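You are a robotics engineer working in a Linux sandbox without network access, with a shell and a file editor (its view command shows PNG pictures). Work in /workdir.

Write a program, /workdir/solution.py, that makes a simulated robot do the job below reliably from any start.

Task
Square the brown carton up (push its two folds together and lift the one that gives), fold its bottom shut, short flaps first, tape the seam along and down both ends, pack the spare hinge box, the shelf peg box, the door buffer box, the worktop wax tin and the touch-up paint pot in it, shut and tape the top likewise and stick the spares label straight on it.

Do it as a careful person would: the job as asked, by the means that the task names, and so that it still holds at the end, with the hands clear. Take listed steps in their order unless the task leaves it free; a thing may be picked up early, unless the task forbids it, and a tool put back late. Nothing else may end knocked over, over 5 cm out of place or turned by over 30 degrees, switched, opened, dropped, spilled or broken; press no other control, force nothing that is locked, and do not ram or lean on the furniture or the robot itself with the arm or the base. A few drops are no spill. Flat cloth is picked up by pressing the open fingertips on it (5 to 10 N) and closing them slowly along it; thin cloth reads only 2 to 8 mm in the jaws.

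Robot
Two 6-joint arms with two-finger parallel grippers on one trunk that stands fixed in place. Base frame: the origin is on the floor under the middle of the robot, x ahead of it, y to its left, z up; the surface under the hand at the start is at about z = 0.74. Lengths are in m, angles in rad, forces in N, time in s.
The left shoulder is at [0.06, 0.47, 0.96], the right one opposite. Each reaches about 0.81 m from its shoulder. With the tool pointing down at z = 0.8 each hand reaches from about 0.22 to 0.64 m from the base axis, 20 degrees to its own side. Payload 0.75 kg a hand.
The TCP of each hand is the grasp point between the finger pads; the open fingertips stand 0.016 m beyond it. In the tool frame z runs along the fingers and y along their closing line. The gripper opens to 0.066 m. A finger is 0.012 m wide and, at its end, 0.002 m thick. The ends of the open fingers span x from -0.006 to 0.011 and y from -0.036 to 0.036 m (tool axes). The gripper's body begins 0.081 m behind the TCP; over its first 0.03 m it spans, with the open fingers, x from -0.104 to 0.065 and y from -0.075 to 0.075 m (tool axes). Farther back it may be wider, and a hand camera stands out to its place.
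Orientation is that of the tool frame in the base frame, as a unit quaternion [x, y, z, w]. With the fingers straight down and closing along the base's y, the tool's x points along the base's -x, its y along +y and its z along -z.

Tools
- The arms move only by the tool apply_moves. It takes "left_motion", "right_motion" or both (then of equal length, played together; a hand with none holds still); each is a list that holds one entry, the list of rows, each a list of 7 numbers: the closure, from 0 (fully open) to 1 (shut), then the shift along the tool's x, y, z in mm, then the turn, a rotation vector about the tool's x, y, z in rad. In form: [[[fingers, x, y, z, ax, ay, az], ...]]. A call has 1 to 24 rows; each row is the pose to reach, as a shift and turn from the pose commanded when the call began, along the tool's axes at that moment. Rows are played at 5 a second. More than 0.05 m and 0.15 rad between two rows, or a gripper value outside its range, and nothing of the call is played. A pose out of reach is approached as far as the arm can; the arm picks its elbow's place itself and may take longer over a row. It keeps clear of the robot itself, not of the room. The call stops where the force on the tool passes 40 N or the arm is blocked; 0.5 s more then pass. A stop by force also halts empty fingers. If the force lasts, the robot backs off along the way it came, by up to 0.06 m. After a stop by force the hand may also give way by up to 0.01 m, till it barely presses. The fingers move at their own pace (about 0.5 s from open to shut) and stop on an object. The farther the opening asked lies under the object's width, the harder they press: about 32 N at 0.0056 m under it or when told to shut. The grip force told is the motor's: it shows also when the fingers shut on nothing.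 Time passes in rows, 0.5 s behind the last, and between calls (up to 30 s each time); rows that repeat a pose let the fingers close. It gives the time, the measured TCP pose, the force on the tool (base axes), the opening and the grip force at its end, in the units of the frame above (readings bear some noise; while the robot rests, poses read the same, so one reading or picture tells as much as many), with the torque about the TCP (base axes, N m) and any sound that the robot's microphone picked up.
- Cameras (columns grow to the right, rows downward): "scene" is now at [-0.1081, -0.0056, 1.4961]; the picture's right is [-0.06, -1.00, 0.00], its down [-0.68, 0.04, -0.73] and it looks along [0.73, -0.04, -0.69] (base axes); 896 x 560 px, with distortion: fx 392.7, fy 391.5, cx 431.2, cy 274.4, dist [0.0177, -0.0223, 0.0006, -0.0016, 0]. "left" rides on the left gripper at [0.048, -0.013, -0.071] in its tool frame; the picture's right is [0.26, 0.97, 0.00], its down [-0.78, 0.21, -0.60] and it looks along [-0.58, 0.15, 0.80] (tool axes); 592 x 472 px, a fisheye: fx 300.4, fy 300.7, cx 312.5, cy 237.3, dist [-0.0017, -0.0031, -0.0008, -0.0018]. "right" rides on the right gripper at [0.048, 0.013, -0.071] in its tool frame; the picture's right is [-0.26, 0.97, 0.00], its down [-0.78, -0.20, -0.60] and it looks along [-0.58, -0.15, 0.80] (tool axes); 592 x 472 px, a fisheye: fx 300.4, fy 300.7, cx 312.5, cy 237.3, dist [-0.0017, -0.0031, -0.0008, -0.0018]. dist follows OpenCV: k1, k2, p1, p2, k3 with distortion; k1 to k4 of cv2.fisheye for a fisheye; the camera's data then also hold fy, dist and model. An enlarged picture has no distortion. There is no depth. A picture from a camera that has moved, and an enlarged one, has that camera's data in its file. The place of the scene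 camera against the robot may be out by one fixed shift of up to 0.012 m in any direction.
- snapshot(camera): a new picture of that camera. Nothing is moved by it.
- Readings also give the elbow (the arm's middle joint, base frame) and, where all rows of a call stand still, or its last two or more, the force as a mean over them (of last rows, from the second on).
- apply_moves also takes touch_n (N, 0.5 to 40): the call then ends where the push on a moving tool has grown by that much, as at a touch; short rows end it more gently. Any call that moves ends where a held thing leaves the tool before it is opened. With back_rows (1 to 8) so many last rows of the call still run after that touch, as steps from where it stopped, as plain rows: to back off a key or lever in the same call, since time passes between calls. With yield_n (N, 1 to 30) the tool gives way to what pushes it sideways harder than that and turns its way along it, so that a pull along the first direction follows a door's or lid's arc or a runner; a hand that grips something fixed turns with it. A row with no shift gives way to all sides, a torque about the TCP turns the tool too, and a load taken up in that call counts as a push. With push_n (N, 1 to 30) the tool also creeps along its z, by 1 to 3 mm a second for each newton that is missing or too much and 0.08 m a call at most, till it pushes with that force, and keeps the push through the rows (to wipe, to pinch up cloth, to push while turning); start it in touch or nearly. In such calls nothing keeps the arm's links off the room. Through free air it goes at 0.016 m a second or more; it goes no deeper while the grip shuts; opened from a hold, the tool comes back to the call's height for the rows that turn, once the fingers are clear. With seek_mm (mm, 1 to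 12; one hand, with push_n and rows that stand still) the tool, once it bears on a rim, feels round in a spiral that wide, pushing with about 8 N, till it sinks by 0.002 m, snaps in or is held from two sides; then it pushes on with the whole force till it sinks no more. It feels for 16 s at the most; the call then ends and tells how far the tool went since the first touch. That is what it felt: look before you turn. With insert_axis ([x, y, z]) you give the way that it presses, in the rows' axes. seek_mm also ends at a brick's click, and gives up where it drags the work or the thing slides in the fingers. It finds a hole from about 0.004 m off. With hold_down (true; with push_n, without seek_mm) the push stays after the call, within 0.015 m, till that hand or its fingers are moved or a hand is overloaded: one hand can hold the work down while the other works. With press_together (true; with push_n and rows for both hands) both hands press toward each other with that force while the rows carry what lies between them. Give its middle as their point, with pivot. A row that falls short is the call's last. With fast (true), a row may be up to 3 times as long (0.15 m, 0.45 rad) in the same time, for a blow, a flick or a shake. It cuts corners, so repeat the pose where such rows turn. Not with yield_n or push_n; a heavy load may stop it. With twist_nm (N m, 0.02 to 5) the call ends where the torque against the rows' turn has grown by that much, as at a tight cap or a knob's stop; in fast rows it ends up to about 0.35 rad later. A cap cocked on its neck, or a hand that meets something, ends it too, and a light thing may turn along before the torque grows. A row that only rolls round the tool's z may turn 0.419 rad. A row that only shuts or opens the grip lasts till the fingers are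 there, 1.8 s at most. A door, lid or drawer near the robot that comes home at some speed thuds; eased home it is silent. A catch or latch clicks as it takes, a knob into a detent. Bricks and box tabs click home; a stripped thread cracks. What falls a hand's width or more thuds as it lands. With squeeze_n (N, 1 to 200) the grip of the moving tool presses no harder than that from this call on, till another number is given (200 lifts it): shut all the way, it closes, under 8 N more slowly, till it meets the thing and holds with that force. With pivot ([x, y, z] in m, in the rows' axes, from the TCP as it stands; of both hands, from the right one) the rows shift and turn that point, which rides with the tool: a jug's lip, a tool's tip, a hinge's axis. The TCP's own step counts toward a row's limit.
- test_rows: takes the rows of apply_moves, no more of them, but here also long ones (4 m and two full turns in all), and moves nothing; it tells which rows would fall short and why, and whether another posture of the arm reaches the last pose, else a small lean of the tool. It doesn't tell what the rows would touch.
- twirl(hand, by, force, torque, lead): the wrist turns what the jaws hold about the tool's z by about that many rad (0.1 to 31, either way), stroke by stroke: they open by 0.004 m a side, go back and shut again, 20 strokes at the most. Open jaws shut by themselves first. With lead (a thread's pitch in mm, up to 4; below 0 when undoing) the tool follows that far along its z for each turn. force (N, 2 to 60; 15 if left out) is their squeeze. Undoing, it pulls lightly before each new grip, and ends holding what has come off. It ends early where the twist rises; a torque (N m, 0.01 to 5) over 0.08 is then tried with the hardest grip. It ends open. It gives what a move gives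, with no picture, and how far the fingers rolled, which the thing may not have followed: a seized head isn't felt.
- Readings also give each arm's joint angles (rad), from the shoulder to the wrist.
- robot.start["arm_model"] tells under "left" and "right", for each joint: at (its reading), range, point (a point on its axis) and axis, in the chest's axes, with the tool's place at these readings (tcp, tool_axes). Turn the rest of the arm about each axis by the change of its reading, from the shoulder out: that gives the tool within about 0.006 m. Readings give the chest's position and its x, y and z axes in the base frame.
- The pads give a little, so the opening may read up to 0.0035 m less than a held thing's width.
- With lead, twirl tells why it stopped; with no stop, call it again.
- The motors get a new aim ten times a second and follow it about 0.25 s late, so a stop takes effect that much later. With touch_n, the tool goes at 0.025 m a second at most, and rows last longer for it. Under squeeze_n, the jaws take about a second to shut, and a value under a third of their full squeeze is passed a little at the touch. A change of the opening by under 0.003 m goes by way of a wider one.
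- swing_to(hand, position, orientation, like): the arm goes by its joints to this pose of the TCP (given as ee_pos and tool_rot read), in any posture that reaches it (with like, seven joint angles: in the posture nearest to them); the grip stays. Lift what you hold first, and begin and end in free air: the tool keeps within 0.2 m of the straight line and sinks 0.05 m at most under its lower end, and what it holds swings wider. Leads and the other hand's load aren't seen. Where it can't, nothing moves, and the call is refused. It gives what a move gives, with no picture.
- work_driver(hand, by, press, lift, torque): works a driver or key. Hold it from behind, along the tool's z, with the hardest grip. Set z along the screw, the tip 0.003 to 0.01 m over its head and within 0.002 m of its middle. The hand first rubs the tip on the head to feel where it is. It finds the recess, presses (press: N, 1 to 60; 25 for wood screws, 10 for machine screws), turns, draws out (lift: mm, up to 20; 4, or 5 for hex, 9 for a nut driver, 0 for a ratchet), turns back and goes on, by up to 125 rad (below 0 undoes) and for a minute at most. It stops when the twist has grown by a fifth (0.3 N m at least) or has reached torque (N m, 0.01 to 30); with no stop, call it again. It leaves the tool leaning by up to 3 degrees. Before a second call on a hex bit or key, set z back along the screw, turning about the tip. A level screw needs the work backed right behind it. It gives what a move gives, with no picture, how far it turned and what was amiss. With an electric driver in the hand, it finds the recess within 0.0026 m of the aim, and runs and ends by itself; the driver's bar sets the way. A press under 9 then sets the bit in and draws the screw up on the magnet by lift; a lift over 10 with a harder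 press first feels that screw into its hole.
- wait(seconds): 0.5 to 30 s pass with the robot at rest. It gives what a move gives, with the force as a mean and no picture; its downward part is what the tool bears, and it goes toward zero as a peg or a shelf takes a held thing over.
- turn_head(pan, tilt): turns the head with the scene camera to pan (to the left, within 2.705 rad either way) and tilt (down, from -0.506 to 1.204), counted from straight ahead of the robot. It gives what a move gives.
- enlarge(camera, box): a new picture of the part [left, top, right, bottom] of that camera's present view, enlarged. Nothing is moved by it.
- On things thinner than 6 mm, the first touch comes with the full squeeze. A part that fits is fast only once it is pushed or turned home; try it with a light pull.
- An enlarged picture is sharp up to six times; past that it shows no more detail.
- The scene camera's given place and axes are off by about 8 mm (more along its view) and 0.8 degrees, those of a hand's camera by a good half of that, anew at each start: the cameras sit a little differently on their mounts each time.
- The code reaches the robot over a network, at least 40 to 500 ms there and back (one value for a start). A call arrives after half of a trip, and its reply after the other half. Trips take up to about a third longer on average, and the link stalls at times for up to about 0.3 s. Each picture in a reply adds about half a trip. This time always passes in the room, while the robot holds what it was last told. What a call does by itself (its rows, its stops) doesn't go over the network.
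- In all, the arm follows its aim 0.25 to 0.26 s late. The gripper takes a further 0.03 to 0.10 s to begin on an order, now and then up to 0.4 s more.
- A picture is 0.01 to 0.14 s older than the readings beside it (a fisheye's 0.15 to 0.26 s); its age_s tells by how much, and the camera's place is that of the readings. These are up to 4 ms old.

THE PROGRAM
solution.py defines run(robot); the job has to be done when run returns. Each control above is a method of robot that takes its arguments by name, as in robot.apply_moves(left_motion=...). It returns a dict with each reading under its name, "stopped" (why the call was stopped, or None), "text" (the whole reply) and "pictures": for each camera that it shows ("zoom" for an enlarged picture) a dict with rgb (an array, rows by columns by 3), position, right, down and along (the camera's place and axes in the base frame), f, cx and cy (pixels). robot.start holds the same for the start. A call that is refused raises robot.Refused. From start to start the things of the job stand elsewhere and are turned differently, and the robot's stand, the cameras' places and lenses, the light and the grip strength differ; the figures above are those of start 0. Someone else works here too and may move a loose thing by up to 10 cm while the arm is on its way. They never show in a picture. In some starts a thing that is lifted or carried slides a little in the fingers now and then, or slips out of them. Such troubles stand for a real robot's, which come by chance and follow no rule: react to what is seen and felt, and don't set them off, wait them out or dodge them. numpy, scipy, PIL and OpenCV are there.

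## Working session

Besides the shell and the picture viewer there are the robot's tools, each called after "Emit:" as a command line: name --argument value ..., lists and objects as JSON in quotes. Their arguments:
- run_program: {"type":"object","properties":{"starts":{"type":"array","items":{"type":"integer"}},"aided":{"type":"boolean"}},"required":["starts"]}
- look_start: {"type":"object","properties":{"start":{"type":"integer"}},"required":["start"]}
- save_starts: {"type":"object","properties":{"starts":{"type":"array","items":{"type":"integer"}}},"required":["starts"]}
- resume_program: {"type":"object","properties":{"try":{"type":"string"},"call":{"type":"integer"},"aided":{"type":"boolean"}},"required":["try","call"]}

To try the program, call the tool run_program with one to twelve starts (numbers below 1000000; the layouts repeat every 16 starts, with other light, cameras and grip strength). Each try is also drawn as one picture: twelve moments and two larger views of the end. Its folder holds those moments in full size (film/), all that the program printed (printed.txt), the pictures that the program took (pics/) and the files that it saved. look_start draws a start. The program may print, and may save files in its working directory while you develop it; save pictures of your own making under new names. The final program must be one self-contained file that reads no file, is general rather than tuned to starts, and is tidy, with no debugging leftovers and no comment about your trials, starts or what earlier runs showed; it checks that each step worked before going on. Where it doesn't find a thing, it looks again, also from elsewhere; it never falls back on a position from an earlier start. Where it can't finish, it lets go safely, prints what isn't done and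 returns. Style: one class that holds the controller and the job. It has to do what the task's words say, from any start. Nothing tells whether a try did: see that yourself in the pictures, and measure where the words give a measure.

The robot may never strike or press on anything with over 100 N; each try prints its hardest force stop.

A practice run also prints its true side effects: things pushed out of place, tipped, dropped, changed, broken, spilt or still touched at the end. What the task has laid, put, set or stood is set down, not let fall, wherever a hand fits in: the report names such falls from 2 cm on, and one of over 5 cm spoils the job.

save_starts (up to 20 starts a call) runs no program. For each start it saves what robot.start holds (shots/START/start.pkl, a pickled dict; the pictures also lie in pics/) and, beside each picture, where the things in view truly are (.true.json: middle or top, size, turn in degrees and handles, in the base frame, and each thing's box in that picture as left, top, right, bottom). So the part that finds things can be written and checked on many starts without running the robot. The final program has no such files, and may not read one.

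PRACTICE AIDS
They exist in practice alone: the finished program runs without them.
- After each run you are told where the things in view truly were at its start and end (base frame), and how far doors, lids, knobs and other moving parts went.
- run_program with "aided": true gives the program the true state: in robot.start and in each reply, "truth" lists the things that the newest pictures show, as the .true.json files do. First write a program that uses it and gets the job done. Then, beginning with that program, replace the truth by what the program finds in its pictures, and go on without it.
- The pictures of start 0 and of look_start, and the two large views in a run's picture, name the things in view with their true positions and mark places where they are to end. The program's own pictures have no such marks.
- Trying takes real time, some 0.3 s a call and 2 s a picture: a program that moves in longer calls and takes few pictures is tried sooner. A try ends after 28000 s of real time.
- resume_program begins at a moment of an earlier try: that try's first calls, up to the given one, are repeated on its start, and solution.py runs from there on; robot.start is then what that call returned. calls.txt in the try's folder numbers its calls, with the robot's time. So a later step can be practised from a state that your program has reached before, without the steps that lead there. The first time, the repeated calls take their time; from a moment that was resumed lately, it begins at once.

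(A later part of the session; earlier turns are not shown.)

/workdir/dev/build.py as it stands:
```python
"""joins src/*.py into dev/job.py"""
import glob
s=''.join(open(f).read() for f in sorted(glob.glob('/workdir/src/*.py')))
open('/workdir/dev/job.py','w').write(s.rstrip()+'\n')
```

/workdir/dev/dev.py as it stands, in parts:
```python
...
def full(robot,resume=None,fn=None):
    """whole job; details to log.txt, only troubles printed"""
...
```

```bash
cd /workdir && cat src/70_flaps.py
```

```text
    # ---- the flaps ----

    def hinge(self, k):
        """The middle of an upper flap's hinge, the way along it and the level way into the carton."""
        middle, f, n = self.frame()
        e, way = heading(self.carton.row[2] + self.carton.row[3]), 1 if k < 2 else -1
        root = middle + way * (WIDTH * e if k % 2 else LENGTH * f) + (self.carton.height + HINGE[k % 2] - TABLE) * Z
        return (root, f, -way * n) if k % 2 else (root, e, -way * np.cross(e, Z))

    def on_flap(self, k, run, bend, r, off=0.0):
        """A point off a flap's outer face, run along its hinge and r from it, at a bend in degrees."""
        root, way, inward = self.hinge(k)
        return root + run * way + r * dipped(inward, bend - 90) - (off + BOARD) * dipped(inward, bend)

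    def bend(self, k):
        return np.degrees(self.carton.upper[k])

    def expect(self, k, bend):
        self.carton.upper[k] = rad(bend)
        self.note_carton()

    def hold_carton(self, k=LEFT):
        """The left hand keeps the carton in place: it bears on the edge of a flap, or grips the left one if that is spread."""
        spread = self.bend(LEFT) < -20
        k = LEFT if spread else k
        _, _, inward = self.hinge(k)
        if spread:
            holds = [tool(self.on_flap(k, 0, bend, FLAP - 0.016, -BOARD / 2), dipped(inward, 90 + bend), roll * inward)
                     for bend, roll in product((self.bend(k) - 8, self.bend(k) - 16), (1, -1))]
            paths = [[along(T, [0, 0, -0.055]), T] for T in holds]
        else:
            run, turns = (0.05, [0]) if k == LEFT else (0.025, [25, 35, 45, 55])
            edge = self.on_flap(k, run, self.bend(k), FLAP, -BOARD / 2)
            holds = [turned(tool(edge + 0.004 * inward + 0.01 * Z, dipped(inward, dip), roll * np.cross(Z, inward)), Z, rad(turn), edge)
                     for turn, (dip, roll) in product(turns, ((11, 1), (19, -1)))]
            paths = [[shift(T, 0.04 * Z), T] for T in holds]
        self.closure["left"] = 0.0 if k == LEFT else 1.0
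        path = self.choose("left", paths, None, (FLAPS[k], "right"), near=0.01)
        self.travel("left", path)
        self.see_carton(0.006, 2)
        self.go("left", path[1], step=0.008)
        if spread:
            self.grip(1, "left")
            if self.gap("left") < 0.0008:
                raise Trouble("the flap is not in the jaws")
        else:
            self.bear("left", -10 * Z, 0.012)
        return path[0]

    def let_carton_go(self, clear):
        if self.bend(LEFT) < -20:
            self.grip(0, "left")
        self.go("left", clear, step=0.01)
        self.park()

    def square(self):
        """Push the near wall round, well past the right angle, till the tube stays square."""
        for _ in range(3):
            if self.carton.row[3] > rad(79):
                return
            clear = self.hold_carton()
            (root, e, _), (_, f, n), yaw = self.hinge(NEAR), self.frame(), self.carton.row[2]
            corner = root + WIDTH * e - 0.015 * Z
            points = [corner - 0.13 * heading(yaw + t) - BOARD * heading(yaw + t - np.pi / 2)
                      for t in np.linspace(self.carton.row[3], rad(136), 7)]
            paths = [[tip(point, dipped(f, dip), roll * n) for point in [points[0] - 0.03 * f] + points]
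                     for dip, roll in product((45, 55, 35), (1, -1))]
            path = self.choose("right", paths, 1, ("carton", *FLAPS))
            self.closure["right"] = 1.0
            self.travel("right", path)
            self.go("right", path[1:], step=0.01)
            self.go("right", path[-2::-1], step=0.02)
            self.carton.row[:2] += WIDTH * (e - heading(yaw + rad(82)))[:2]
            self.carton.row[3] = rad(82)
            self.note_carton()
            self.park("right")
            self.let_carton_go(clear)
            self.find_carton()
        if self.carton.row[3] < rad(75):
            raise Trouble("the carton is not square")

    def crease(self, k):
        """With the jaws astride a short wall, press its flap far down into the carton, so that it stays shut."""
        (root, e, inward), (_, f, n) = self.hinge(k), self.frame()
        if k == NEAR:
            turns = np.linspace(min(self.carton.upper[k], rad(70)), rad(75), 7)
            arc = (0.066j - np.r_[0.04, np.full(7, 0.008)]) * np.exp(-1j * np.r_[turns[0], turns])
            fingers, margin, way_in = 0.55 * n - Z, 0.004, [*zip(arc.real, arc.imag), (0.055, 0.008), (0.055, -0.031)]
        else:
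            fingers, margin, way_in = 0.45 * f + 0.55 * n - Z, 0.013, [(0.034, 0.1), (0.036, 0.05), (0.042, 0), (0.042, -0.031)]

        def place(x, z, gap, roll):
            """The tool with its inner fingertip x inward of the hinge and z above it."""
            return tip(root + 0.04 * e + x * inward + z * Z, fingers, roll * inward, -roll * gap / 2)

        paths = [[place(x, z, JAW, roll) for x, z in way_in] for roll in (1, -1)]
        path = self.choose("right", paths, 0, ("carton", FLAPS[k]), near=0.01)
        self.closure["right"] = 0.0
        self.travel("right", path)
        self.go("right", path[1:], step=0.009, push=[0 * Z] * (len(path) - 2) + [-7 * Z])
        nearest = 0.019 if self.bend(k) < 65 else 0.012
        for x in np.arange(nearest, way_in[-1][0] - 0.003, 0.01)[::-1]:
            self.regrip("right", x + margin, place(x, -0.031, x + margin, 1 if path is paths[0] else -1), -10 * Z)
        self.regrip("right", JAW, path[-1])
        self.by("right", 0.125 * Z, step=0.015)
        self.expect(k, 87)

    def dragging_path(self, k, sense, bends, dips, way, roll):
        """The fingers lie over a flap's edge and draw it toward them: inward if sense is 1, outward if it is -1."""
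        path = []
        for bend in bends:
            dip = np.interp(abs(bend), *dips)
            off = (sense - 1) * BOARD / 2
            if dip + sense * bend < 90:
                point = self.on_flap(k, 0, bend, FLAP - 0.004, -BOARD / 2) + 0.025 * dipped(way, dip) + 0.013 * dipped(way, dip - 90)
            else:
                point = self.on_flap(k, 0, bend, 0.06, off + sense * 0.002)
            path.append(tip(point, dipped(way, dip), roll * np.cross(Z, way)))
        return [shift(path[0], 0.04 * Z)] + path

    def drag_far_flap(self):
        clear, (_, f, _) = self.hold_carton(), self.frame()
        paths = [self.dragging_path(FAR, 1, np.linspace(self.bend(FAR), 100, 11), ([0, 20, 70], [low, low + 2, high]), f, roll)
                 for high, low, roll in product((88, 80), (45, 38, 30), (1, -1))]
        path = self.choose("right", paths, 1, ("carton", FLAPS[FAR], FLAPS[NEAR]), near=0.01)
        self.closure["right"] = 1.0
        self.travel("right", path)
        self.go("right", path[1:], step=0.01)
        self.go("right", path[-2:-7:-1], step=0.015)
        self.back_off("right")
        self.expect(FAR, 45)
        self.let_carton_go(clear)

    def shut_short_flaps(self):
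        """Fold the near flap and the far flap in, and crease them till they stay shut."""
        for k in (NEAR, FAR, NEAR):
            for _ in range(4):
                if self.bend(k) > 84.5:
                    break
                if k == FAR and self.bend(k) < 25:
                    self.drag_far_flap()
                elif k == NEAR and self.bend(k) < 45:
                    clear = self.hold_carton(FAR)
                    self.crease(k)
                    self.let_carton_go(clear)
                else:
                    self.crease(k)
                self.find_carton(np.where(np.arange(4) == k, 45, 10))
            if self.bend(k) <= 79:
                raise Trouble("a short flap stands too high")

    def top(self):
        """The middle of the shut carton's top."""
        return np.array([*self.carton.row[:2], self.carton.height + HINGE[1] + BOARD])

    def lid(self):
        return put(flat(self.top(), self.carton.row[2]), block([2 * LENGTH, 2 * WIDTH, 0]))

    def shut_long_flaps(self):
        """Fold both long flaps in together, and leave the left fingertips across the seam to hold them."""
        _, f, n = self.frame()
        paths = {}
        for hand, k, way, dips, closure in (("left", LEFT, -n, (26, 33, 33), 0), ("right", RIGHT, unit(n + 0.6 * f), (30, 45, 55), 1)):
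            marks = [(self.bend(k), 0.035)] + [(t, 0.004) for t in [*np.linspace(self.bend(k), 0, 3), *range(15, 91, 15)]]
            choices = [[tip(self.on_flap(k, -0.05, t, 0.062, off), dipped(way, np.interp(t, (-45, 0, 90), dips)), roll * np.cross(Z, way))
                        for t, off in marks] for roll in (1, -1)]
            paths[hand] = self.choose(hand, choices, closure, ("carton", *FLAPS, *HANDS))
            self.closure[hand] = float(closure)
            self.travel(hand, paths[hand])
        self.see_carton(0.006, 2)
        push = {hand: [(t > 0) * (3 + t / 20) * dipped(inward, t) for t in (0, 0, 0, 15, 30, 45, 60, 75)]
                for hand, inward in zip(HANDS, (-n, n))}
        self.move({hand: path[1:7] for hand, path in paths.items()}, step=0.008, push={hand: push[hand][:6] for hand in HANDS})
        if (self.lag("left") - self.lag("right")) @ n > 0.032:
            self.move({hand: path[0] for hand, path in paths.items()}, step=0.01)
            self.expect(NEAR, 75)
            self.expect(FAR, 75)
            raise Trouble("the short flaps are in the way")
        self.move({hand: path[7:9] for hand, path in paths.items()}, step=0.008, push={hand: push[hand][6:] for hand in HANDS})
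        self.go("right", resting(paths["right"][-1], self.top()[2] - 0.002, 0), step=0.004, push=-8 * Z)
        self.go("left", resting(paths["left"][-1], self.top()[2] + 0.002), step=0.004, push=-4 * Z)
        self.carton.upper[:] = np.pi / 2
        before = self.top()
        self.see_carton(0.02, 6, 4)
        over = resting(shift(paths["left"][-1], self.top() - before - 0.033 * n), self.top()[2])
        self.go("left", shift(over, 0.002 * Z), step=0.005, push=-4 * Z)
        self.go("left", over, push=-16 * Z)
        self.by("right", 0.03 * Z + 0.03 * dipped(unit(-n - 0.6 * f), -55), step=0.01)
        self.park("right")
        self.see_carton(0.008, 3, 3, (0, 0, 0, 40))
        if self.bend(RIGHT) < 78:
            raise Trouble("the long flaps have not stayed down")
        self.expect(RIGHT, 90)

    def spread_long_flaps(self):
        """Bend both long flaps outward together, to make room for a hand."""
        if max(self.bend(LEFT), self.bend(RIGHT)) < -26:
            return
        _, f, n = self.frame()
        paths = {}
        for hand, k, ways in (("left", LEFT, [-n]), ("right", RIGHT, [unit(n + 0.3 * f), n])):
            choices = [self.dragging_path(k, -1, np.linspace(self.bend(k), -95, 11), ([0, 80], [dip, dip + 18]), way, roll)
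                       for way, dip, roll in product(ways, (40, 33), (1, -1))]
            paths[hand] = self.choose(hand, choices, 1, (FLAPS[k], *HANDS), near=0.01)
            self.closure[hand] = 1.0
            self.travel(hand, paths[hand])
        self.see_carton(0.006, 2)
        self.move({hand: path[1:] for hand, path in paths.items()}, step=0.008)
        self.move({hand: path[-2:4:-1] + [shift(path[5], 0.06 * Z)] for hand, path in paths.items()}, step=0.012)
        self.expect(LEFT, -38)
        self.expect(RIGHT, -38)
        self.find_carton((10, 35, 10, 35))
        if max(self.bend(LEFT), self.bend(RIGHT)) > -26:
            raise Trouble("the long flaps have not stayed out")
```

```bash
cd /workdir && cat > solution.py <<'E'
import sys; sys.path.insert(0,'/workdir/dev')
from dev import *
def run(robot): full(robot,fn=experiment)
E
OMP_NUM_THREADS=1 python3 -c "import solution"
```

```text
(no output)
```

Emit:
run_program --starts '[17,19,18,20,23,24,27,28,30,31,21,25]' --aided true

```text
start 17: the program crashed; ended at 0 s after 0 calls; force stops 0; side effects: none; picture: runs/138_start17/film.png
truly, at the start (base frame, m): brown carton middle [0.379, -0.102, 0.742], turned -75.0 degrees; spare hinge box middle [0.35, 0.371, 0.757], turned 17.0 degrees; brown carton inside top [0.336, -0.114, 0.828], turned -75.0 degrees; shelf peg box middle [0.368, 0.247, 0.753], turned -36.0 degrees; door buffer box middle [0.486, 0.3, 0.755], turned -93.0 degrees; worktop wax tin middle [0.5, 0.181, 0.753], turned 59.0 degrees; touch-up paint pot middle [0.395, 0.136, 0.765], turned 145.0 degrees; spares label middle [0.627, 0.195, 0.815], turned -118.0 degrees; brown carton left wall middle [0.37, -0.068, 0.749], turned to 2.0 degrees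 (shut 90.0, open 0.0); brown carton left bottom flap middle [0.283, -0.091, 0.749], turned to 0.0 degrees (shut 90.0, open 0.0); brown carton front bottom flap middle [0.288, -0.126, 0.742], turned to 0.0 degrees (shut 90.0, open 0.0); brown carton left top flap middle [0.457, -0.046, 0.749], turned to 0.0 degrees (shut 90.0, open 0.0); brown carton front top flap middle [0.47, -0.078, 0.742], turned to 0.0 degrees (shut 90.0, open 0.0); brown carton back wall middle [0.422, -0.267, 0.752], turned to 178.0 degrees (shut 90.0, open 0.0); brown carton back bottom flap middle [0.331, -0.29, 0.752], turned to 0.0 degrees (shut 90.0, open 0.0); brown carton back top flap middle [0.513, -0.243, 0.752], turned to 0.0 degrees (shut 90.0, open 0.0)
truly, at the end (base frame, m): brown carton middle [0.379, -0.102, 0.742], turned -75.0 degrees; spare hinge box middle [0.35, 0.371, 0.757], turned 17.0 degrees; brown carton inside top [0.336, -0.114, 0.828], turned -75.0 degrees; shelf peg box middle [0.368, 0.247, 0.753], turned -36.0 degrees; door buffer box middle [0.486, 0.3, 0.755], turned -93.0 degrees; worktop wax tin middle [0.5, 0.181, 0.753], turned 59.0 degrees; touch-up paint pot middle [0.395, 0.136, 0.765], turned 145.0 degrees; spares label middle [0.627, 0.195, 0.815], turned -118.0 degrees; brown carton left wall middle [0.37, -0.068, 0.749], turned to 2.0 degrees (shut 90.0, open 0.0); brown carton left bottom flap middle [0.283, -0.091, 0.749], turned to 0.0 degrees (shut 90.0, open 0.0); brown carton front bottom flap middle [0.288, -0.126, 0.742], turned to 0.0 degrees (shut 90.0, open 0.0); brown carton left top flap middle [0.457, -0.046, 0.749], turned to 0.0 degrees (shut 90.0, open 0.0); brown carton front top flap middle [0.47, -0.078, 0.742], turned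 to 0.0 degrees (shut 90.0, open 0.0); brown carton back wall middle [0.422, -0.267, 0.752], turned to 178.0 degrees (shut 90.0, open 0.0); brown carton back bottom flap middle [0.331, -0.29, 0.752], turned to 0.0 degrees (shut 90.0, open 0.0); brown carton back top flap middle [0.513, -0.243, 0.752], turned to 0.0 degrees (shut 90.0, open 0.0)
truly, parts that move: brown carton left wall turns from 90 (shut) to 0 (open) degrees: 2 at the start, 2 to 2 on the way, 2 at the end; brown carton left bottom flap turns from 90 (shut) to 0 (open) degrees: 0 at the start, 0 to 0 on the way, 0 at the end; brown carton front bottom flap turns from 90 (shut) to 0 (open) degrees: 0 at the start, 0 to 0 on the way, 0 at the end; brown carton left top flap turns from 90 (shut) to 0 (open) degrees: 0 at the start, 0 to 0 on the way, 0 at the end; brown carton front top flap turns from 90 (shut) to 0 (open) degrees: 0 at the start, 0 to 0 on the way, 0 at the end; brown carton back wall turns from 90 (shut) to 0 (open) degrees: 178 at the start, 178 to 178 on the way, 178 at the end; brown carton back bottom flap turns from 90 (shut) to 0 (open) degrees: 0 at the start, 0 to 0 on the way, 0 at the end; brown carton back top flap turns from 90 (shut) to 0 (open) degrees: 0 at the start, 0 to 0 on the way, 0 at the end
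[0] Traceback (most recent call last):
  File "/workdir/dev/dev.py", line 190, in full
    try: (fn or Packer.work)(s)
         ~~~~~~~~~~~~~~~~~~~^^^
  File "/workdir/dev/dev.py", line 222, in experiment
    k=np.random.default_rng().integers(12); use=k%2; print('variant',k); job.print('hook' if use else 'aside','topple'*(k<4))
                                                                                                              ~~~~~~~~^^~~~~
TypeError: can't multiply sequence by non-int of type 'numpy.bool'

Traceback (most recent call last):
  File "solution.py", line 3, in run
    def run(robot): full(robot,fn=experiment)
                    ~~~~^^^^^^^^^^^^^^^^^^^^^
  File "/workdir/dev/dev.py", line 192, in full
    s.look(WORK+0.05*Z,0.3); real(f'{time.time()-t0:.0f}s real')
    ~~~~~~^^^^^^^^^^^^^^^^^
  File "/workdir/dev/dev.py", line 88, in look
    v=Packer.look(s,middle,half)
  File "/workdir/dev/job.py", line 895, in look
    whole = SimpleNamespace(**{**vars(self.scene), "eye": correction @ self.scene.eye})
                                 ~~~~^^^^^^^^^^^^
TypeError: vars() argument must have __dict__ attribute

start 19: the program crashed; ended at 0 s after 0 calls; force stops 0; side effects: none; picture: runs/138_start19/film.png
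truly, at the start (base frame, m): brown carton middle [0.446, -0.131, 0.742], turned -95.0 degrees; spare hinge box middle [0.383, 0.174, 0.757], turned -34.0 degrees; brown carton inside top [0.402, -0.126, 0.828], turned -95.0 degrees; shelf peg box middle [0.367, 0.077, 0.753], turned 166.0 degrees; door buffer box middle [0.536, 0.276, 0.755], turned 175.0 degrees; worktop wax tin middle [0.608, 0.039, 0.753], turned 162.0 degrees; touch-up paint pot middle [0.581, 0.171, 0.765], turned 164.0 degrees; spares label middle [0.675, 0.196, 0.815], turned -68.0 degrees; brown carton left bottom flap middle [0.36, -0.087, 0.749], turned to 0.0 degrees (shut 90.0, open 0.0); brown carton front bottom flap middle [0.353, -0.122, 0.742], turned to 0.0 degrees (shut 90.0, open 0.0); brown carton back bottom flap middle [0.337, -0.291, 0.752], turned to 0.0 degrees (shut 90.0, open 0.0); brown carton left wall middle [0.45, -0.096, 0.749], turned to 2.0 degrees (shut 90.0, open 0.0); brown carton back wall middle [0.431, -0.3, 0.752], turned to 178.0 degrees (shut 90.0, open 0.0); brown carton left top flap middle [0.539, -0.104, 0.749], turned to 0.0 degrees (shut 90.0, open 0.0); brown carton front top flap middle [0.54, -0.139, 0.742], turned to 0.0 degrees (shut 90.0, open 0.0); brown carton back top flap middle [0.524, -0.308, 0.752], turned to 0.0 degrees (shut 90.0, open 0.0)
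truly, at the end (base frame, m): brown carton middle [0.446, -0.131, 0.742], turned -95.0 degrees; spare hinge box middle [0.383, 0.174, 0.757], turned -34.0 degrees; brown carton inside top [0.402, -0.126, 0.828], turned -95.0 degrees; shelf peg box middle [0.367, 0.077, 0.753], turned 166.0 degrees; door buffer box middle [0.536, 0.276, 0.755], turned 175.0 degrees; worktop wax tin middle [0.608, 0.039, 0.753], turned 162.0 degrees; touch-up paint pot middle [0.581, 0.171, 0.765], turned 164.0 degrees; spares label middle [0.675, 0.196, 0.815], turned -68.0 degrees; brown carton left bottom flap middle [0.36, -0.087, 0.749], turned to 0.0 degrees (shut 90.0, open 0.0); brown carton front bottom flap middle [0.353, -0.122, 0.742], turned to 0.0 degrees (shut 90.0, open 0.0); brown carton back bottom flap middle [0.337, -0.291, 0.752], turned to 0.0 degrees (shut 90.0, open 0.0); brown carton left wall middle [0.45, -0.096, 0.749], turned to 2.0 degrees (shut 90.0, open 0.0); brown carton back wall middle [0.431, -0.3, 0.752], turned to 178.0 degrees (shut 90.0, open 0.0); brown carton left top flap middle [0.539, -0.104, 0.749], turned to 0.0 degrees (shut 90.0, open 0.0); brown carton front top flap middle [0.54, -0.139, 0.742], turned to 0.0 degrees (shut 90.0, open 0.0); brown carton back top flap middle [0.524, -0.308, 0.752], turned to 0.0 degrees (shut 90.0, open 0.0)
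truly, parts that move: brown carton left bottom flap turns from 90 (shut) to 0 (open) degrees: 0 at the start, 0 to 0 on the way, 0 at the end; brown carton front bottom flap turns from 90 (shut) to 0 (open) degrees: 0 at the start, 0 to 0 on the way, 0 at the end; brown carton back bottom flap turns from 90 (shut) to 0 (open) degrees: 0 at the start, 0 to 0 on the way, 0 at the end; brown carton left wall turns from 90 (shut) to 0 (open) degrees: 2 at the start, 2 to 2 on the way, 2 at the end; brown carton back wall turns from 90 (shut) to 0 (open) degrees: 178 at the start, 178 to 178 on the way, 178 at the end; brown carton left top flap turns from 90 (shut) to 0 (open) degrees: 0 at the start, 0 to 0 on the way, 0 at the end; brown carton front top flap turns from 90 (shut) to 0 (open) degrees: 0 at the start, 0 to 0 on the way, 0 at the end; brown carton back top flap turns from 90 (shut) to 0 (open) degrees: 0 at the start, 0 to 0 on the way, 0 at the end
[0] Traceback (most recent call last):
  File "/workdir/dev/dev.py", line 190, in full
    try: (fn or Packer.work)(s)
         ~~~~~~~~~~~~~~~~~~~^^^
  File "/workdir/dev/dev.py", line 222, in experiment
    k=np.random.default_rng().integers(12); use=k%2; print('variant',k); job.print('hook' if use else 'aside','topple'*(k<4))
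                                                                                                              ~~~~~~~~^^~~~~
TypeError: can't multiply sequence by non-int of type 'numpy.bool'

Traceback (most recent call last):
  File "solution.py", line 3, in run
    def run(robot): full(robot,fn=experiment)
                    ~~~~^^^^^^^^^^^^^^^^^^^^^
  File "/workdir/dev/dev.py", line 192, in full
    s.look(WORK+0.05*Z,0.3); real(f'{time.time()-t0:.0f}s real')
    ~~~~~~^^^^^^^^^^^^^^^^^
  File "/workdir/dev/dev.py", line 88, in look
    v=Packer.look(s,middle,half)
  File "/workdir/dev/job.py", line 895, in look
    whole = SimpleNamespace(**{**vars(self.scene), "eye": correction @ self.scene.eye})
                                 ~~~~^^^^^^^^^^^^
TypeError: vars() argument must have __dict__ attribute

start 18: the program crashed; ended at 0 s after 0 calls; force stops 0; side effects: none; picture: runs/138_start18/film.png
truly, at the start (base frame, m): brown carton middle [0.461, -0.145, 0.742], turned -110.0 degrees; spare hinge box middle [0.365, 0.274, 0.757], turned -45.0 degrees; brown carton inside top [0.419, -0.13, 0.828], turned -110.0 degrees; shelf peg box middle [0.388, 0.171, 0.753], turned -84.0 degrees; door buffer box middle [0.464, 0.251, 0.755], turned 50.0 degrees; worktop wax tin middle [0.502, 0.109, 0.753], turned 61.0 degrees; touch-up paint pot middle [0.355, 0.075, 0.765], turned -42.0 degrees; spares label middle [0.651, 0.125, 0.815], turned -62.0 degrees; brown carton left bottom flap middle [0.388, -0.082, 0.749], turned to 0.0 degrees (shut 90.0, open 0.0); brown carton front bottom flap middle [0.373, -0.113, 0.742], turned to 0.0 degrees (shut 90.0, open 0.0); label feeder middle [0.673, 0.137, 0.777], turned -62.0 degrees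; brown carton back bottom flap middle [0.316, -0.273, 0.752], turned to 0.0 degrees (shut 90.0, open 0.0); brown carton left wall middle [0.473, -0.112, 0.749], turned to 2.0 degrees (shut 90.0, open 0.0); brown carton right bottom flap middle [0.308, -0.308, 0.745], turned to -0.0 degrees (shut 90.0, open 0.0); brown carton back wall middle [0.404, -0.305, 0.752], turned to 178.0 degrees (shut 90.0, open 0.0); brown carton left top flap middle [0.558, -0.142, 0.749], turned to 0.0 degrees (shut 90.0, open 0.0)
truly, at the end (base frame, m): brown carton middle [0.461, -0.145, 0.742], turned -110.0 degrees; spare hinge box middle [0.365, 0.274, 0.757], turned -45.0 degrees; brown carton inside top [0.419, -0.13, 0.828], turned -110.0 degrees; shelf peg box middle [0.388, 0.171, 0.753], turned -84.0 degrees; door buffer box middle [0.464, 0.251, 0.755], turned 50.0 degrees; worktop wax tin middle [0.502, 0.109, 0.753], turned 61.0 degrees; touch-up paint pot middle [0.355, 0.075, 0.765], turned -42.0 degrees; spares label middle [0.651, 0.125, 0.815], turned -62.0 degrees; brown carton left bottom flap middle [0.388, -0.082, 0.749], turned to 0.0 degrees (shut 90.0, open 0.0); brown carton front bottom flap middle [0.373, -0.113, 0.742], turned to 0.0 degrees (shut 90.0, open 0.0); label feeder middle [0.673, 0.137, 0.777], turned -62.0 degrees; brown carton back bottom flap middle [0.316, -0.273, 0.752], turned to 0.0 degrees (shut 90.0, open 0.0); brown carton left wall middle [0.473, -0.112, 0.749], turned to 2.0 degrees (shut 90.0, open 0.0); brown carton right bottom flap middle [0.308, -0.308, 0.745], turned to -0.0 degrees (shut 90.0, open 0.0); brown carton back wall middle [0.404, -0.305, 0.752], turned to 178.0 degrees (shut 90.0, open 0.0); brown carton left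 top flap middle [0.558, -0.142, 0.749], turned to 0.0 degrees (shut 90.0, open 0.0)
truly, parts that move: brown carton left bottom flap turns from 90 (shut) to 0 (open) degrees: 0 at the start, 0 to 0 on the way, 0 at the end; brown carton front bottom flap turns from 90 (shut) to 0 (open) degrees: 0 at the start, 0 to 0 on the way, 0 at the end; brown carton back bottom flap turns from 90 (shut) to 0 (open) degrees: 0 at the start, 0 to 0 on the way, 0 at the end; brown carton left wall turns from 90 (shut) to 0 (open) degrees: 2 at the start, 2 to 2 on the way, 2 at the end; brown carton right bottom flap turns from 90 (shut) to 0 (open) degrees: -0 at the start, -0 to -0 on the way, -0 at the end; brown carton back wall turns from 90 (shut) to 0 (open) degrees: 178 at the start, 178 to 178 on the way, 178 at the end; brown carton left top flap turns from 90 (shut) to 0 (open) degrees: 0 at the start, 0 to 0 on the way, 0 at the end
[0] Traceback (most recent call last):
  File "/workdir/dev/dev.py", line 190, in full
    try: (fn or Packer.work)(s)
         ~~~~~~~~~~~~~~~~~~~^^^
  File "/workdir/dev/dev.py", line 222, in experiment
    k=np.random.default_rng().integers(12); use=k%2; print('variant',k); job.print('hook' if use else 'aside','topple'*(k<4))
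                                                                                                              ~~~~~~~~^^~~~~
TypeError: can't multiply sequence by non-int of type 'numpy.bool'

Traceback (most recent call last):
  File "solution.py", line 3, in run
    def run(robot): full(robot,fn=experiment)
                    ~~~~^^^^^^^^^^^^^^^^^^^^^
  File "/workdir/dev/dev.py", line 192, in full
    s.look(WORK+0.05*Z,0.3); real(f'{time.time()-t0:.0f}s real')
    ~~~~~~^^^^^^^^^^^^^^^^^
  File "/workdir/dev/dev.py", line 88, in look
    v=Packer.look(s,middle,half)
  File "/workdir/dev/job.py", line 895, in look
    whole = SimpleNamespace(**{**vars(self.scene), "eye": correction @ self.scene.eye})
                                 ~~~~^^^^^^^^^^^^
TypeError: vars() argument must have __dict__ attribute

start 20: the program crashed; ended at 0 s after 0 calls; force stops 0; side effects: none; picture: runs/138_start20/film.png
truly, at the start (base frame, m): spare hinge box middle [0.332, 0.174, 0.757], turned 71.0 degrees; brown carton inside top [0.33, -0.296, 0.828], turned -92.0 degrees; shelf peg box middle [0.492, -0.021, 0.753], turned -32.0 degrees; door buffer box middle [0.456, -0.098, 0.755], turned 170.0 degrees; worktop wax tin middle [0.304, -0.095, 0.753], turned -63.0 degrees; touch-up paint pot middle [0.566, -0.201, 0.765], turned -99.0 degrees; spares label middle [0.45, 0.137, 0.815], turned -97.0 degrees; brown carton back top flap middle [0.463, -0.471, 0.752], turned to 0.0 degrees (shut 90.0, open 0.0); brown carton back wall middle [0.369, -0.468, 0.752], turned to 178.0 degrees (shut 90.0, open 0.0); brown carton front top flap middle [0.469, -0.301, 0.742], turned to 0.0 degrees (shut 90.0, open 0.0); brown carton back bottom flap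 middle [0.275, -0.464, 0.752], turned to 0.0 degrees (shut 90.0, open 0.0); brown carton left top flap middle [0.466, -0.266, 0.749], turned to 0.0 degrees (shut 90.0, open 0.0); brown carton left wall middle [0.376, -0.263, 0.749], turned to 2.0 degrees (shut 90.0, open 0.0); brown carton front bottom flap middle [0.281, -0.295, 0.742], turned to 0.0 degrees (shut 90.0, open 0.0); brown carton left bottom flap middle [0.286, -0.26, 0.749], turned to 0.0 degrees (shut 90.0, open 0.0); blue tape gun middle [0.444, -0.693, 0.769], turned 27.0 degrees
truly, at the end (base frame, m): spare hinge box middle [0.332, 0.174, 0.757], turned 71.0 degrees; brown carton inside top [0.33, -0.296, 0.828], turned -92.0 degrees; shelf peg box middle [0.492, -0.021, 0.753], turned -32.0 degrees; door buffer box middle [0.456, -0.098, 0.755], turned 170.0 degrees; worktop wax tin middle [0.304, -0.095, 0.753], turned -63.0 degrees; touch-up paint pot middle [0.566, -0.201, 0.765], turned -99.0 degrees; spares label middle [0.45, 0.137, 0.815], turned -97.0 degrees; brown carton back top flap middle [0.463, -0.471, 0.752], turned to 0.0 degrees (shut 90.0, open 0.0); brown carton back wall middle [0.369, -0.468, 0.752], turned to 178.0 degrees (shut 90.0, open 0.0); brown carton front top flap middle [0.469, -0.301, 0.742], turned to 0.0 degrees (shut 90.0, open 0.0); brown carton back bottom flap middle [0.275, -0.464, 0.752], turned to 0.0 degrees (shut 90.0, open 0.0); brown carton left top flap middle [0.466, -0.266, 0.749], turned to 0.0 degrees (shut 90.0, open 0.0); brown carton left wall middle [0.376, -0.263, 0.749], turned to 2.0 degrees (shut 90.0, open 0.0); brown carton front bottom flap middle [0.281, -0.295, 0.742], turned to 0.0 degrees (shut 90.0, open 0.0); brown carton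 left bottom flap middle [0.286, -0.26, 0.749], turned to 0.0 degrees (shut 90.0, open 0.0); blue tape gun middle [0.444, -0.693, 0.769], turned 27.0 degrees
truly, parts that move: brown carton back top flap turns from 90 (shut) to 0 (open) degrees: 0 at the start, 0 to 0 on the way, 0 at the end; brown carton back wall turns from 90 (shut) to 0 (open) degrees: 178 at the start, 178 to 178 on the way, 178 at the end; brown carton front top flap turns from 90 (shut) to 0 (open) degrees: 0 at the start, 0 to 0 on the way, 0 at the end; brown carton back bottom flap turns from 90 (shut) to 0 (open) degrees: 0 at the start, 0 to 0 on the way, 0 at the end; brown carton left top flap turns from 90 (shut) to 0 (open) degrees: 0 at the start, 0 to 0 on the way, 0 at the end; brown carton left wall turns from 90 (shut) to 0 (open) degrees: 2 at the start, 2 to 2 on the way, 2 at the end; brown carton front bottom flap turns from 90 (shut) to 0 (open) degrees: 0 at the start, 0 to 0 on the way, 0 at the end; brown carton left bottom flap turns from 90 (shut) to 0 (open) degrees: 0 at the start, 0 to 0 on the way, 0 at the end
[0] Traceback (most recent call last):
  File "/workdir/dev/dev.py", line 190, in full
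    try: (fn or Packer.work)(s)
         ~~~~~~~~~~~~~~~~~~~^^^
  File "/workdir/dev/dev.py", line 222, in experiment
    k=np.random.default_rng().integers(12); use=k%2; print('variant',k); job.print('hook' if use else 'aside','topple'*(k<4))
                                                                                                              ~~~~~~~~^^~~~~
TypeError: can't multiply sequence by non-int of type 'numpy.bool'

Traceback (most recent call last):
  File "solution.py", line 3, in run
    def run(robot): full(robot,fn=experiment)
                    ~~~~^^^^^^^^^^^^^^^^^^^^^
  File "/workdir/dev/dev.py", line 192, in full
    s.look(WORK+0.05*Z,0.3); real(f'{time.time()-t0:.0f}s real')
    ~~~~~~^^^^^^^^^^^^^^^^^
  File "/workdir/dev/dev.py", line 88, in look
    v=Packer.look(s,middle,half)
  File "/workdir/dev/job.py", line 895, in look
    whole = SimpleNamespace(**{**vars(self.scene), "eye": correction @ self.scene.eye})
                                 ~~~~^^^^^^^^^^^^
TypeError: vars() argument must have __dict__ attribute

start 23: the program crashed; ended at 0 s after 0 calls; force stops 0; side effects: none; picture: runs/138_start23/film.png
truly, at the start (base frame, m): brown carton middle [0.349, -0.255, 0.742], turned -64.0 degrees; spare hinge box middle [0.328, 0.19, 0.757], turned 78.0 degrees; brown carton inside top [0.309, -0.275, 0.828], turned -64.0 degrees; shelf peg box middle [0.403, -0.034, 0.753], turned 71.0 degrees; door buffer box middle [0.358, 0.081, 0.755], turned -150.0 degrees; worktop wax tin middle [0.312, -0.047, 0.753], turned -117.0 degrees; touch-up paint pot middle [0.493, -0.078, 0.765], turned 164.0 degrees; spares label middle [0.476, 0.109, 0.815], turned -88.0 degrees; brown carton front bottom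 flap middle [0.264, -0.297, 0.742], turned to 0.0 degrees (shut 90.0, open 0.0); brown carton left bottom flap middle [0.252, -0.264, 0.749], turned to 0.0 degrees (shut 90.0, open 0.0); brown carton back bottom flap middle [0.34, -0.449, 0.752], turned to 0.0 degrees (shut 90.0, open 0.0); brown carton left wall middle [0.333, -0.224, 0.749], turned to 2.0 degrees (shut 90.0, open 0.0); brown carton back wall middle [0.424, -0.407, 0.752], turned to 178.0 degrees (shut 90.0, open 0.0); brown carton front top flap middle [0.433, -0.214, 0.742], turned to 0.0 degrees (shut 90.0, open 0.0); brown carton left top flap middle [0.414, -0.184, 0.749], turned to 0.0 degrees (shut 90.0, open 0.0); brown carton back top flap middle [0.508, -0.366, 0.752], turned to 0.0 degrees (shut 90.0, open 0.0)
truly, at the end (base frame, m): brown carton middle [0.349, -0.255, 0.742], turned -64.0 degrees; spare hinge box middle [0.328, 0.19, 0.757], turned 78.0 degrees; brown carton inside top [0.309, -0.275, 0.828], turned -64.0 degrees; shelf peg box middle [0.403, -0.034, 0.753], turned 71.0 degrees; door buffer box middle [0.358, 0.081, 0.755], turned -150.0 degrees; worktop wax tin middle [0.312, -0.047, 0.753], turned -117.0 degrees; touch-up paint pot middle [0.493, -0.078, 0.765], turned 164.0 degrees; spares label middle [0.476, 0.109, 0.815], turned -88.0 degrees; brown carton front bottom flap middle [0.264, -0.297, 0.742], turned to 0.0 degrees (shut 90.0, open 0.0); brown carton left bottom flap middle [0.252, -0.264, 0.749], turned to 0.0 degrees (shut 90.0, open 0.0); brown carton back bottom flap middle [0.34, -0.449, 0.752], turned to 0.0 degrees (shut 90.0, open 0.0); brown carton left wall middle [0.333, -0.224, 0.749], turned to 2.0 degrees (shut 90.0, open 0.0); brown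 carton back wall middle [0.424, -0.407, 0.752], turned to 178.0 degrees (shut 90.0, open 0.0); brown carton front top flap middle [0.433, -0.214, 0.742], turned to 0.0 degrees (shut 90.0, open 0.0); brown carton left top flap middle [0.414, -0.184, 0.749], turned to 0.0 degrees (shut 90.0, open 0.0); brown carton back top flap middle [0.508, -0.366, 0.752], turned to 0.0 degrees (shut 90.0, open 0.0)
truly, parts that move: brown carton front bottom flap turns from 90 (shut) to 0 (open) degrees: 0 at the start, 0 to 0 on the way, 0 at the end; brown carton left bottom flap turns from 90 (shut) to 0 (open) degrees: 0 at the start, 0 to 0 on the way, 0 at the end; brown carton back bottom flap turns from 90 (shut) to 0 (open) degrees: 0 at the start, 0 to 0 on the way, 0 at the end; brown carton left wall turns from 90 (shut) to 0 (open) degrees: 2 at the start, 2 to 2 on the way, 2 at the end; brown carton back wall turns from 90 (shut) to 0 (open) degrees: 178 at the start, 178 to 178 on the way, 178 at the end; brown carton front top flap turns from 90 (shut) to 0 (open) degrees: 0 at the start, 0 to 0 on the way, 0 at the end; brown carton left top flap turns from 90 (shut) to 0 (open) degrees: 0 at the start, 0 to 0 on the way, 0 at the end; brown carton back top flap turns from 90 (shut) to 0 (open) degrees: 0 at the start, 0 to 0 on the way, 0 at the end
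[0] Traceback (most recent call last):
  File "/workdir/dev/dev.py", line 190, in full
    try: (fn or Packer.work)(s)
         ~~~~~~~~~~~~~~~~~~~^^^
  File "/workdir/dev/dev.py", line 222, in experiment
    k=np.random.default_rng().integers(12); use=k%2; print('variant',k); job.print('hook' if use else 'aside','topple'*(k<4))
                                                                                                              ~~~~~~~~^^~~~~
TypeError: can't multiply sequence by non-int of type 'numpy.bool'

Traceback (most recent call last):
  File "solution.py", line 3, in run
    def run(robot): full(robot,fn=experiment)
                    ~~~~^^^^^^^^^^^^^^^^^^^^^
  File "/workdir/dev/dev.py", line 192, in full
    s.look(WORK+0.05*Z,0.3); real(f'{time.time()-t0:.0f}s real')
    ~~~~~~^^^^^^^^^^^^^^^^^
  File "/workdir/dev/dev.py", line 88, in look
    v=Packer.look(s,middle,half)
  File "/workdir/dev/job.py", line 895, in look
    whole = SimpleNamespace(**{**vars(self.scene), "eye": correction @ self.scene.eye})
                                 ~~~~^^^^^^^^^^^^
TypeError: vars() argument must have __dict__ attribute

start 24: the program crashed; ended at 0 s after 0 calls; force stops 0; side effects: none; picture: runs/138_start24/film.png
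truly, at the start (base frame, m): brown carton middle [0.452, -0.188, 0.742], turned -70.0 degrees; spare hinge box middle [0.595, 0.028, 0.757], turned 46.0 degrees; brown carton inside top [0.41, -0.204, 0.828], turned -70.0 degrees; shelf peg box middle [0.373, 0.063, 0.753], turned -64.0 degrees; door buffer box middle [0.381, 0.172, 0.755], turned 108.0 degrees; worktop wax tin middle [0.475, 0.045, 0.753], turned 43.0 degrees; touch-up paint pot middle [0.48, 0.178, 0.765], turned 129.0 degrees; spares label middle [0.603, 0.21, 0.815], turned -67.0 degrees; brown carton left bottom flap middle [0.355, -0.186, 0.749], turned to 0.0 degrees (shut 90.0, open 0.0); brown carton front bottom flap middle [0.364, -0.221, 0.742], turned to 0.0 degrees (shut 90.0, open 0.0); brown carton left wall middle [0.44, -0.155, 0.749], turned to 2.0 degrees (shut 90.0, open 0.0); brown carton left top flap middle [0.524, -0.124, 0.749], turned to 0.0 degrees (shut 90.0, open 0.0); brown carton front top flap middle [0.54, -0.156, 0.742], turned to 0.0 degrees (shut 90.0, open 0.0); brown carton back bottom flap middle [0.423, -0.38, 0.752], turned to 0.0 degrees (shut 90.0, open 0.0); brown carton back wall middle [0.511, -0.347, 0.752], turned to 178.0 degrees (shut 90.0, open 0.0); label feeder middle [0.627, 0.22, 0.777], turned -67.0 degrees
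truly, at the end (base frame, m): brown carton middle [0.452, -0.188, 0.742], turned -70.0 degrees; spare hinge box middle [0.595, 0.028, 0.757], turned 46.0 degrees; brown carton inside top [0.41, -0.204, 0.828], turned -70.0 degrees; shelf peg box middle [0.373, 0.063, 0.753], turned -64.0 degrees; door buffer box middle [0.381, 0.172, 0.755], turned 108.0 degrees; worktop wax tin middle [0.475, 0.045, 0.753], turned 43.0 degrees; touch-up paint pot middle [0.48, 0.178, 0.765], turned 129.0 degrees; spares label middle [0.603, 0.21, 0.815], turned -67.0 degrees; brown carton left bottom flap middle [0.355, -0.186, 0.749], turned to 0.0 degrees (shut 90.0, open 0.0); brown carton front bottom flap middle [0.364, -0.221, 0.742], turned to 0.0 degrees (shut 90.0, open 0.0); brown carton left wall middle [0.44, -0.155, 0.749], turned to 2.0 degrees (shut 90.0, open 0.0); brown carton left top flap middle [0.524, -0.124, 0.749], turned to 0.0 degrees (shut 90.0, open 0.0); brown carton front top flap middle [0.54, -0.156, 0.742], turned to 0.0 degrees (shut 90.0, open 0.0); brown carton back bottom flap middle [0.423, -0.38, 0.752], turned to 0.0 degrees (shut 90.0, open 0.0); brown carton back wall middle [0.511, -0.347, 0.752], turned to 178.0 degrees (shut 90.0, open 0.0); label feeder middle [0.627, 0.22, 0.777], turned -67.0 degrees
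truly, parts that move: brown carton left bottom flap turns from 90 (shut) to 0 (open) degrees: 0 at the start, 0 to 0 on the way, 0 at the end; brown carton front bottom flap turns from 90 (shut) to 0 (open) degrees: 0 at the start, 0 to 0 on the way, 0 at the end; brown carton left wall turns from 90 (shut) to 0 (open) degrees: 2 at the start, 2 to 2 on the way, 2 at the end; brown carton left top flap turns from 90 (shut) to 0 (open) degrees: 0 at the start, 0 to 0 on the way, 0 at the end; brown carton front top flap turns from 90 (shut) to 0 (open) degrees: 0 at the start, 0 to 0 on the way, 0 at the end; brown carton back bottom flap turns from 90 (shut) to 0 (open) degrees: 0 at the start, 0 to 0 on the way, 0 at the end; brown carton back wall turns from 90 (shut) to 0 (open) degrees: 178 at the start, 178 to 178 on the way, 178 at the end
[0] Traceback (most recent call last):
  File "/workdir/dev/dev.py", line 190, in full
    try: (fn or Packer.work)(s)
         ~~~~~~~~~~~~~~~~~~~^^^
  File "/workdir/dev/dev.py", line 222, in experiment
    k=np.random.default_rng().integers(12); use=k%2; print('variant',k); job.print('hook' if use else 'aside','topple'*(k<4))
                                                                                                              ~~~~~~~~^^~~~~
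TypeError: can't multiply sequence by non-int of type 'numpy.bool'

Traceback (most recent call last):
  File "solution.py", line 3, in run
    def run(robot): full(robot,fn=experiment)
                    ~~~~^^^^^^^^^^^^^^^^^^^^^
  File "/workdir/dev/dev.py", line 192, in full
    s.look(WORK+0.05*Z,0.3); real(f'{time.time()-t0:.0f}s real')
    ~~~~~~^^^^^^^^^^^^^^^^^
  File "/workdir/dev/dev.py", line 88, in look
    v=Packer.look(s,middle,half)
  File "/workdir/dev/job.py", line 895, in look
    whole = SimpleNamespace(**{**vars(self.scene), "eye": correction @ self.scene.eye})
                                 ~~~~^^^^^^^^^^^^
TypeError: vars() argument must have __dict__ attribute

start 27: the program crashed; ended at 0 s after 0 calls; force stops 0; side effects: none; picture: runs/138_start27/film.png
truly, at the start (base frame, m): spare hinge box middle [0.353, 0.171, 0.757], turned 89.0 degrees; brown carton inside top [0.473, -0.144, 0.828], turned -102.0 degrees; shelf peg box middle [0.392, 0.051, 0.753], turned 78.0 degrees; door buffer box middle [0.472, 0.196, 0.755], turned 90.0 degrees; worktop wax tin middle [0.519, 0.06, 0.753], turned 173.0 degrees; touch-up paint pot middle [0.556, 0.128, 0.765], turned 4.0 degrees; spares label middle [0.637, 0.224, 0.815], turned -82.0 degrees; brown carton left bottom flap middle [0.436, -0.1, 0.749], turned to 0.0 degrees (shut 90.0, open 0.0); brown carton front bottom flap middle [0.425, -0.134, 0.742], turned to 0.0 degrees (shut 90.0, open 0.0); brown carton back bottom flap middle [0.39, -0.3, 0.752], turned to 0.0 degrees (shut 90.0, open 0.0); brown carton left wall middle [0.524, -0.119, 0.749], turned to 2.0 degrees (shut 90.0, open 0.0); brown carton right bottom flap middle [0.386, -0.335, 0.745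], turned to -0.0 degrees (shut 90.0, open 0.0); label feeder middle [0.663, 0.228, 0.777], turned -82.0 degrees; brown carton back wall middle [0.482, -0.32, 0.752], turned to 178.0 degrees (shut 90.0, open 0.0)
truly, at the end (base frame, m): spare hinge box middle [0.353, 0.171, 0.757], turned 89.0 degrees; brown carton inside top [0.473, -0.144, 0.828], turned -102.0 degrees; shelf peg box middle [0.392, 0.051, 0.753], turned 78.0 degrees; door buffer box middle [0.472, 0.196, 0.755], turned 90.0 degrees; worktop wax tin middle [0.519, 0.06, 0.753], turned 173.0 degrees; touch-up paint pot middle [0.556, 0.128, 0.765], turned 4.0 degrees; spares label middle [0.637, 0.224, 0.815], turned -82.0 degrees; brown carton left bottom flap middle [0.436, -0.1, 0.749], turned to 0.0 degrees (shut 90.0, open 0.0); brown carton front bottom flap middle [0.425, -0.134, 0.742], turned to 0.0 degrees (shut 90.0, open 0.0); brown carton back bottom flap middle [0.39, -0.3, 0.752], turned to 0.0 degrees (shut 90.0, open 0.0); brown carton left wall middle [0.524, -0.119, 0.749], turned to 2.0 degrees (shut 90.0, open 0.0); brown carton right bottom flap middle [0.386, -0.335, 0.745], turned to -0.0 degrees (shut 90.0, open 0.0); label feeder middle [0.663, 0.228, 0.777], turned -82.0 degrees; brown carton back wall middle [0.482, -0.32, 0.752], turned to 178.0 degrees (shut 90.0, open 0.0)
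truly, parts that move: brown carton left bottom flap turns from 90 (shut) to 0 (open) degrees: 0 at the start, 0 to 0 on the way, 0 at the end; brown carton front bottom flap turns from 90 (shut) to 0 (open) degrees: 0 at the start, 0 to 0 on the way, 0 at the end; brown carton back bottom flap turns from 90 (shut) to 0 (open) degrees: 0 at the start, 0 to 0 on the way, 0 at the end; brown carton left wall turns from 90 (shut) to 0 (open) degrees: 2 at the start, 2 to 2 on the way, 2 at the end; brown carton right bottom flap turns from 90 (shut) to 0 (open) degrees: -0 at the start, -0 to -0 on the way, -0 at the end; brown carton back wall turns from 90 (shut) to 0 (open) degrees: 178 at the start, 178 to 178 on the way, 178 at the end
[0] Traceback (most recent call last):
  File "/workdir/dev/dev.py", line 190, in full
    try: (fn or Packer.work)(s)
         ~~~~~~~~~~~~~~~~~~~^^^
  File "/workdir/dev/dev.py", line 222, in experiment
    k=np.random.default_rng().integers(12); use=k%2; print('variant',k); job.print('hook' if use else 'aside','topple'*(k<4))
                                                                                                              ~~~~~~~~^^~~~~
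TypeError: can't multiply sequence by non-int of type 'numpy.bool'

Traceback (most recent call last):
  File "solution.py", line 3, in run
    def run(robot): full(robot,fn=experiment)
                    ~~~~^^^^^^^^^^^^^^^^^^^^^
  File "/workdir/dev/dev.py", line 192, in full
    s.look(WORK+0.05*Z,0.3); real(f'{time.time()-t0:.0f}s real')
    ~~~~~~^^^^^^^^^^^^^^^^^
  File "/workdir/dev/dev.py", line 88, in look
    v=Packer.look(s,middle,half)
  File "/workdir/dev/job.py", line 895, in look
    whole = SimpleNamespace(**{**vars(self.scene), "eye": correction @ self.scene.eye})
                                 ~~~~^^^^^^^^^^^^
TypeError: vars() argument must have __dict__ attribute

start 28: the program crashed; ended at 0 s after 0 calls; force stops 0; side effects: none; picture: runs/138_start28/film.png
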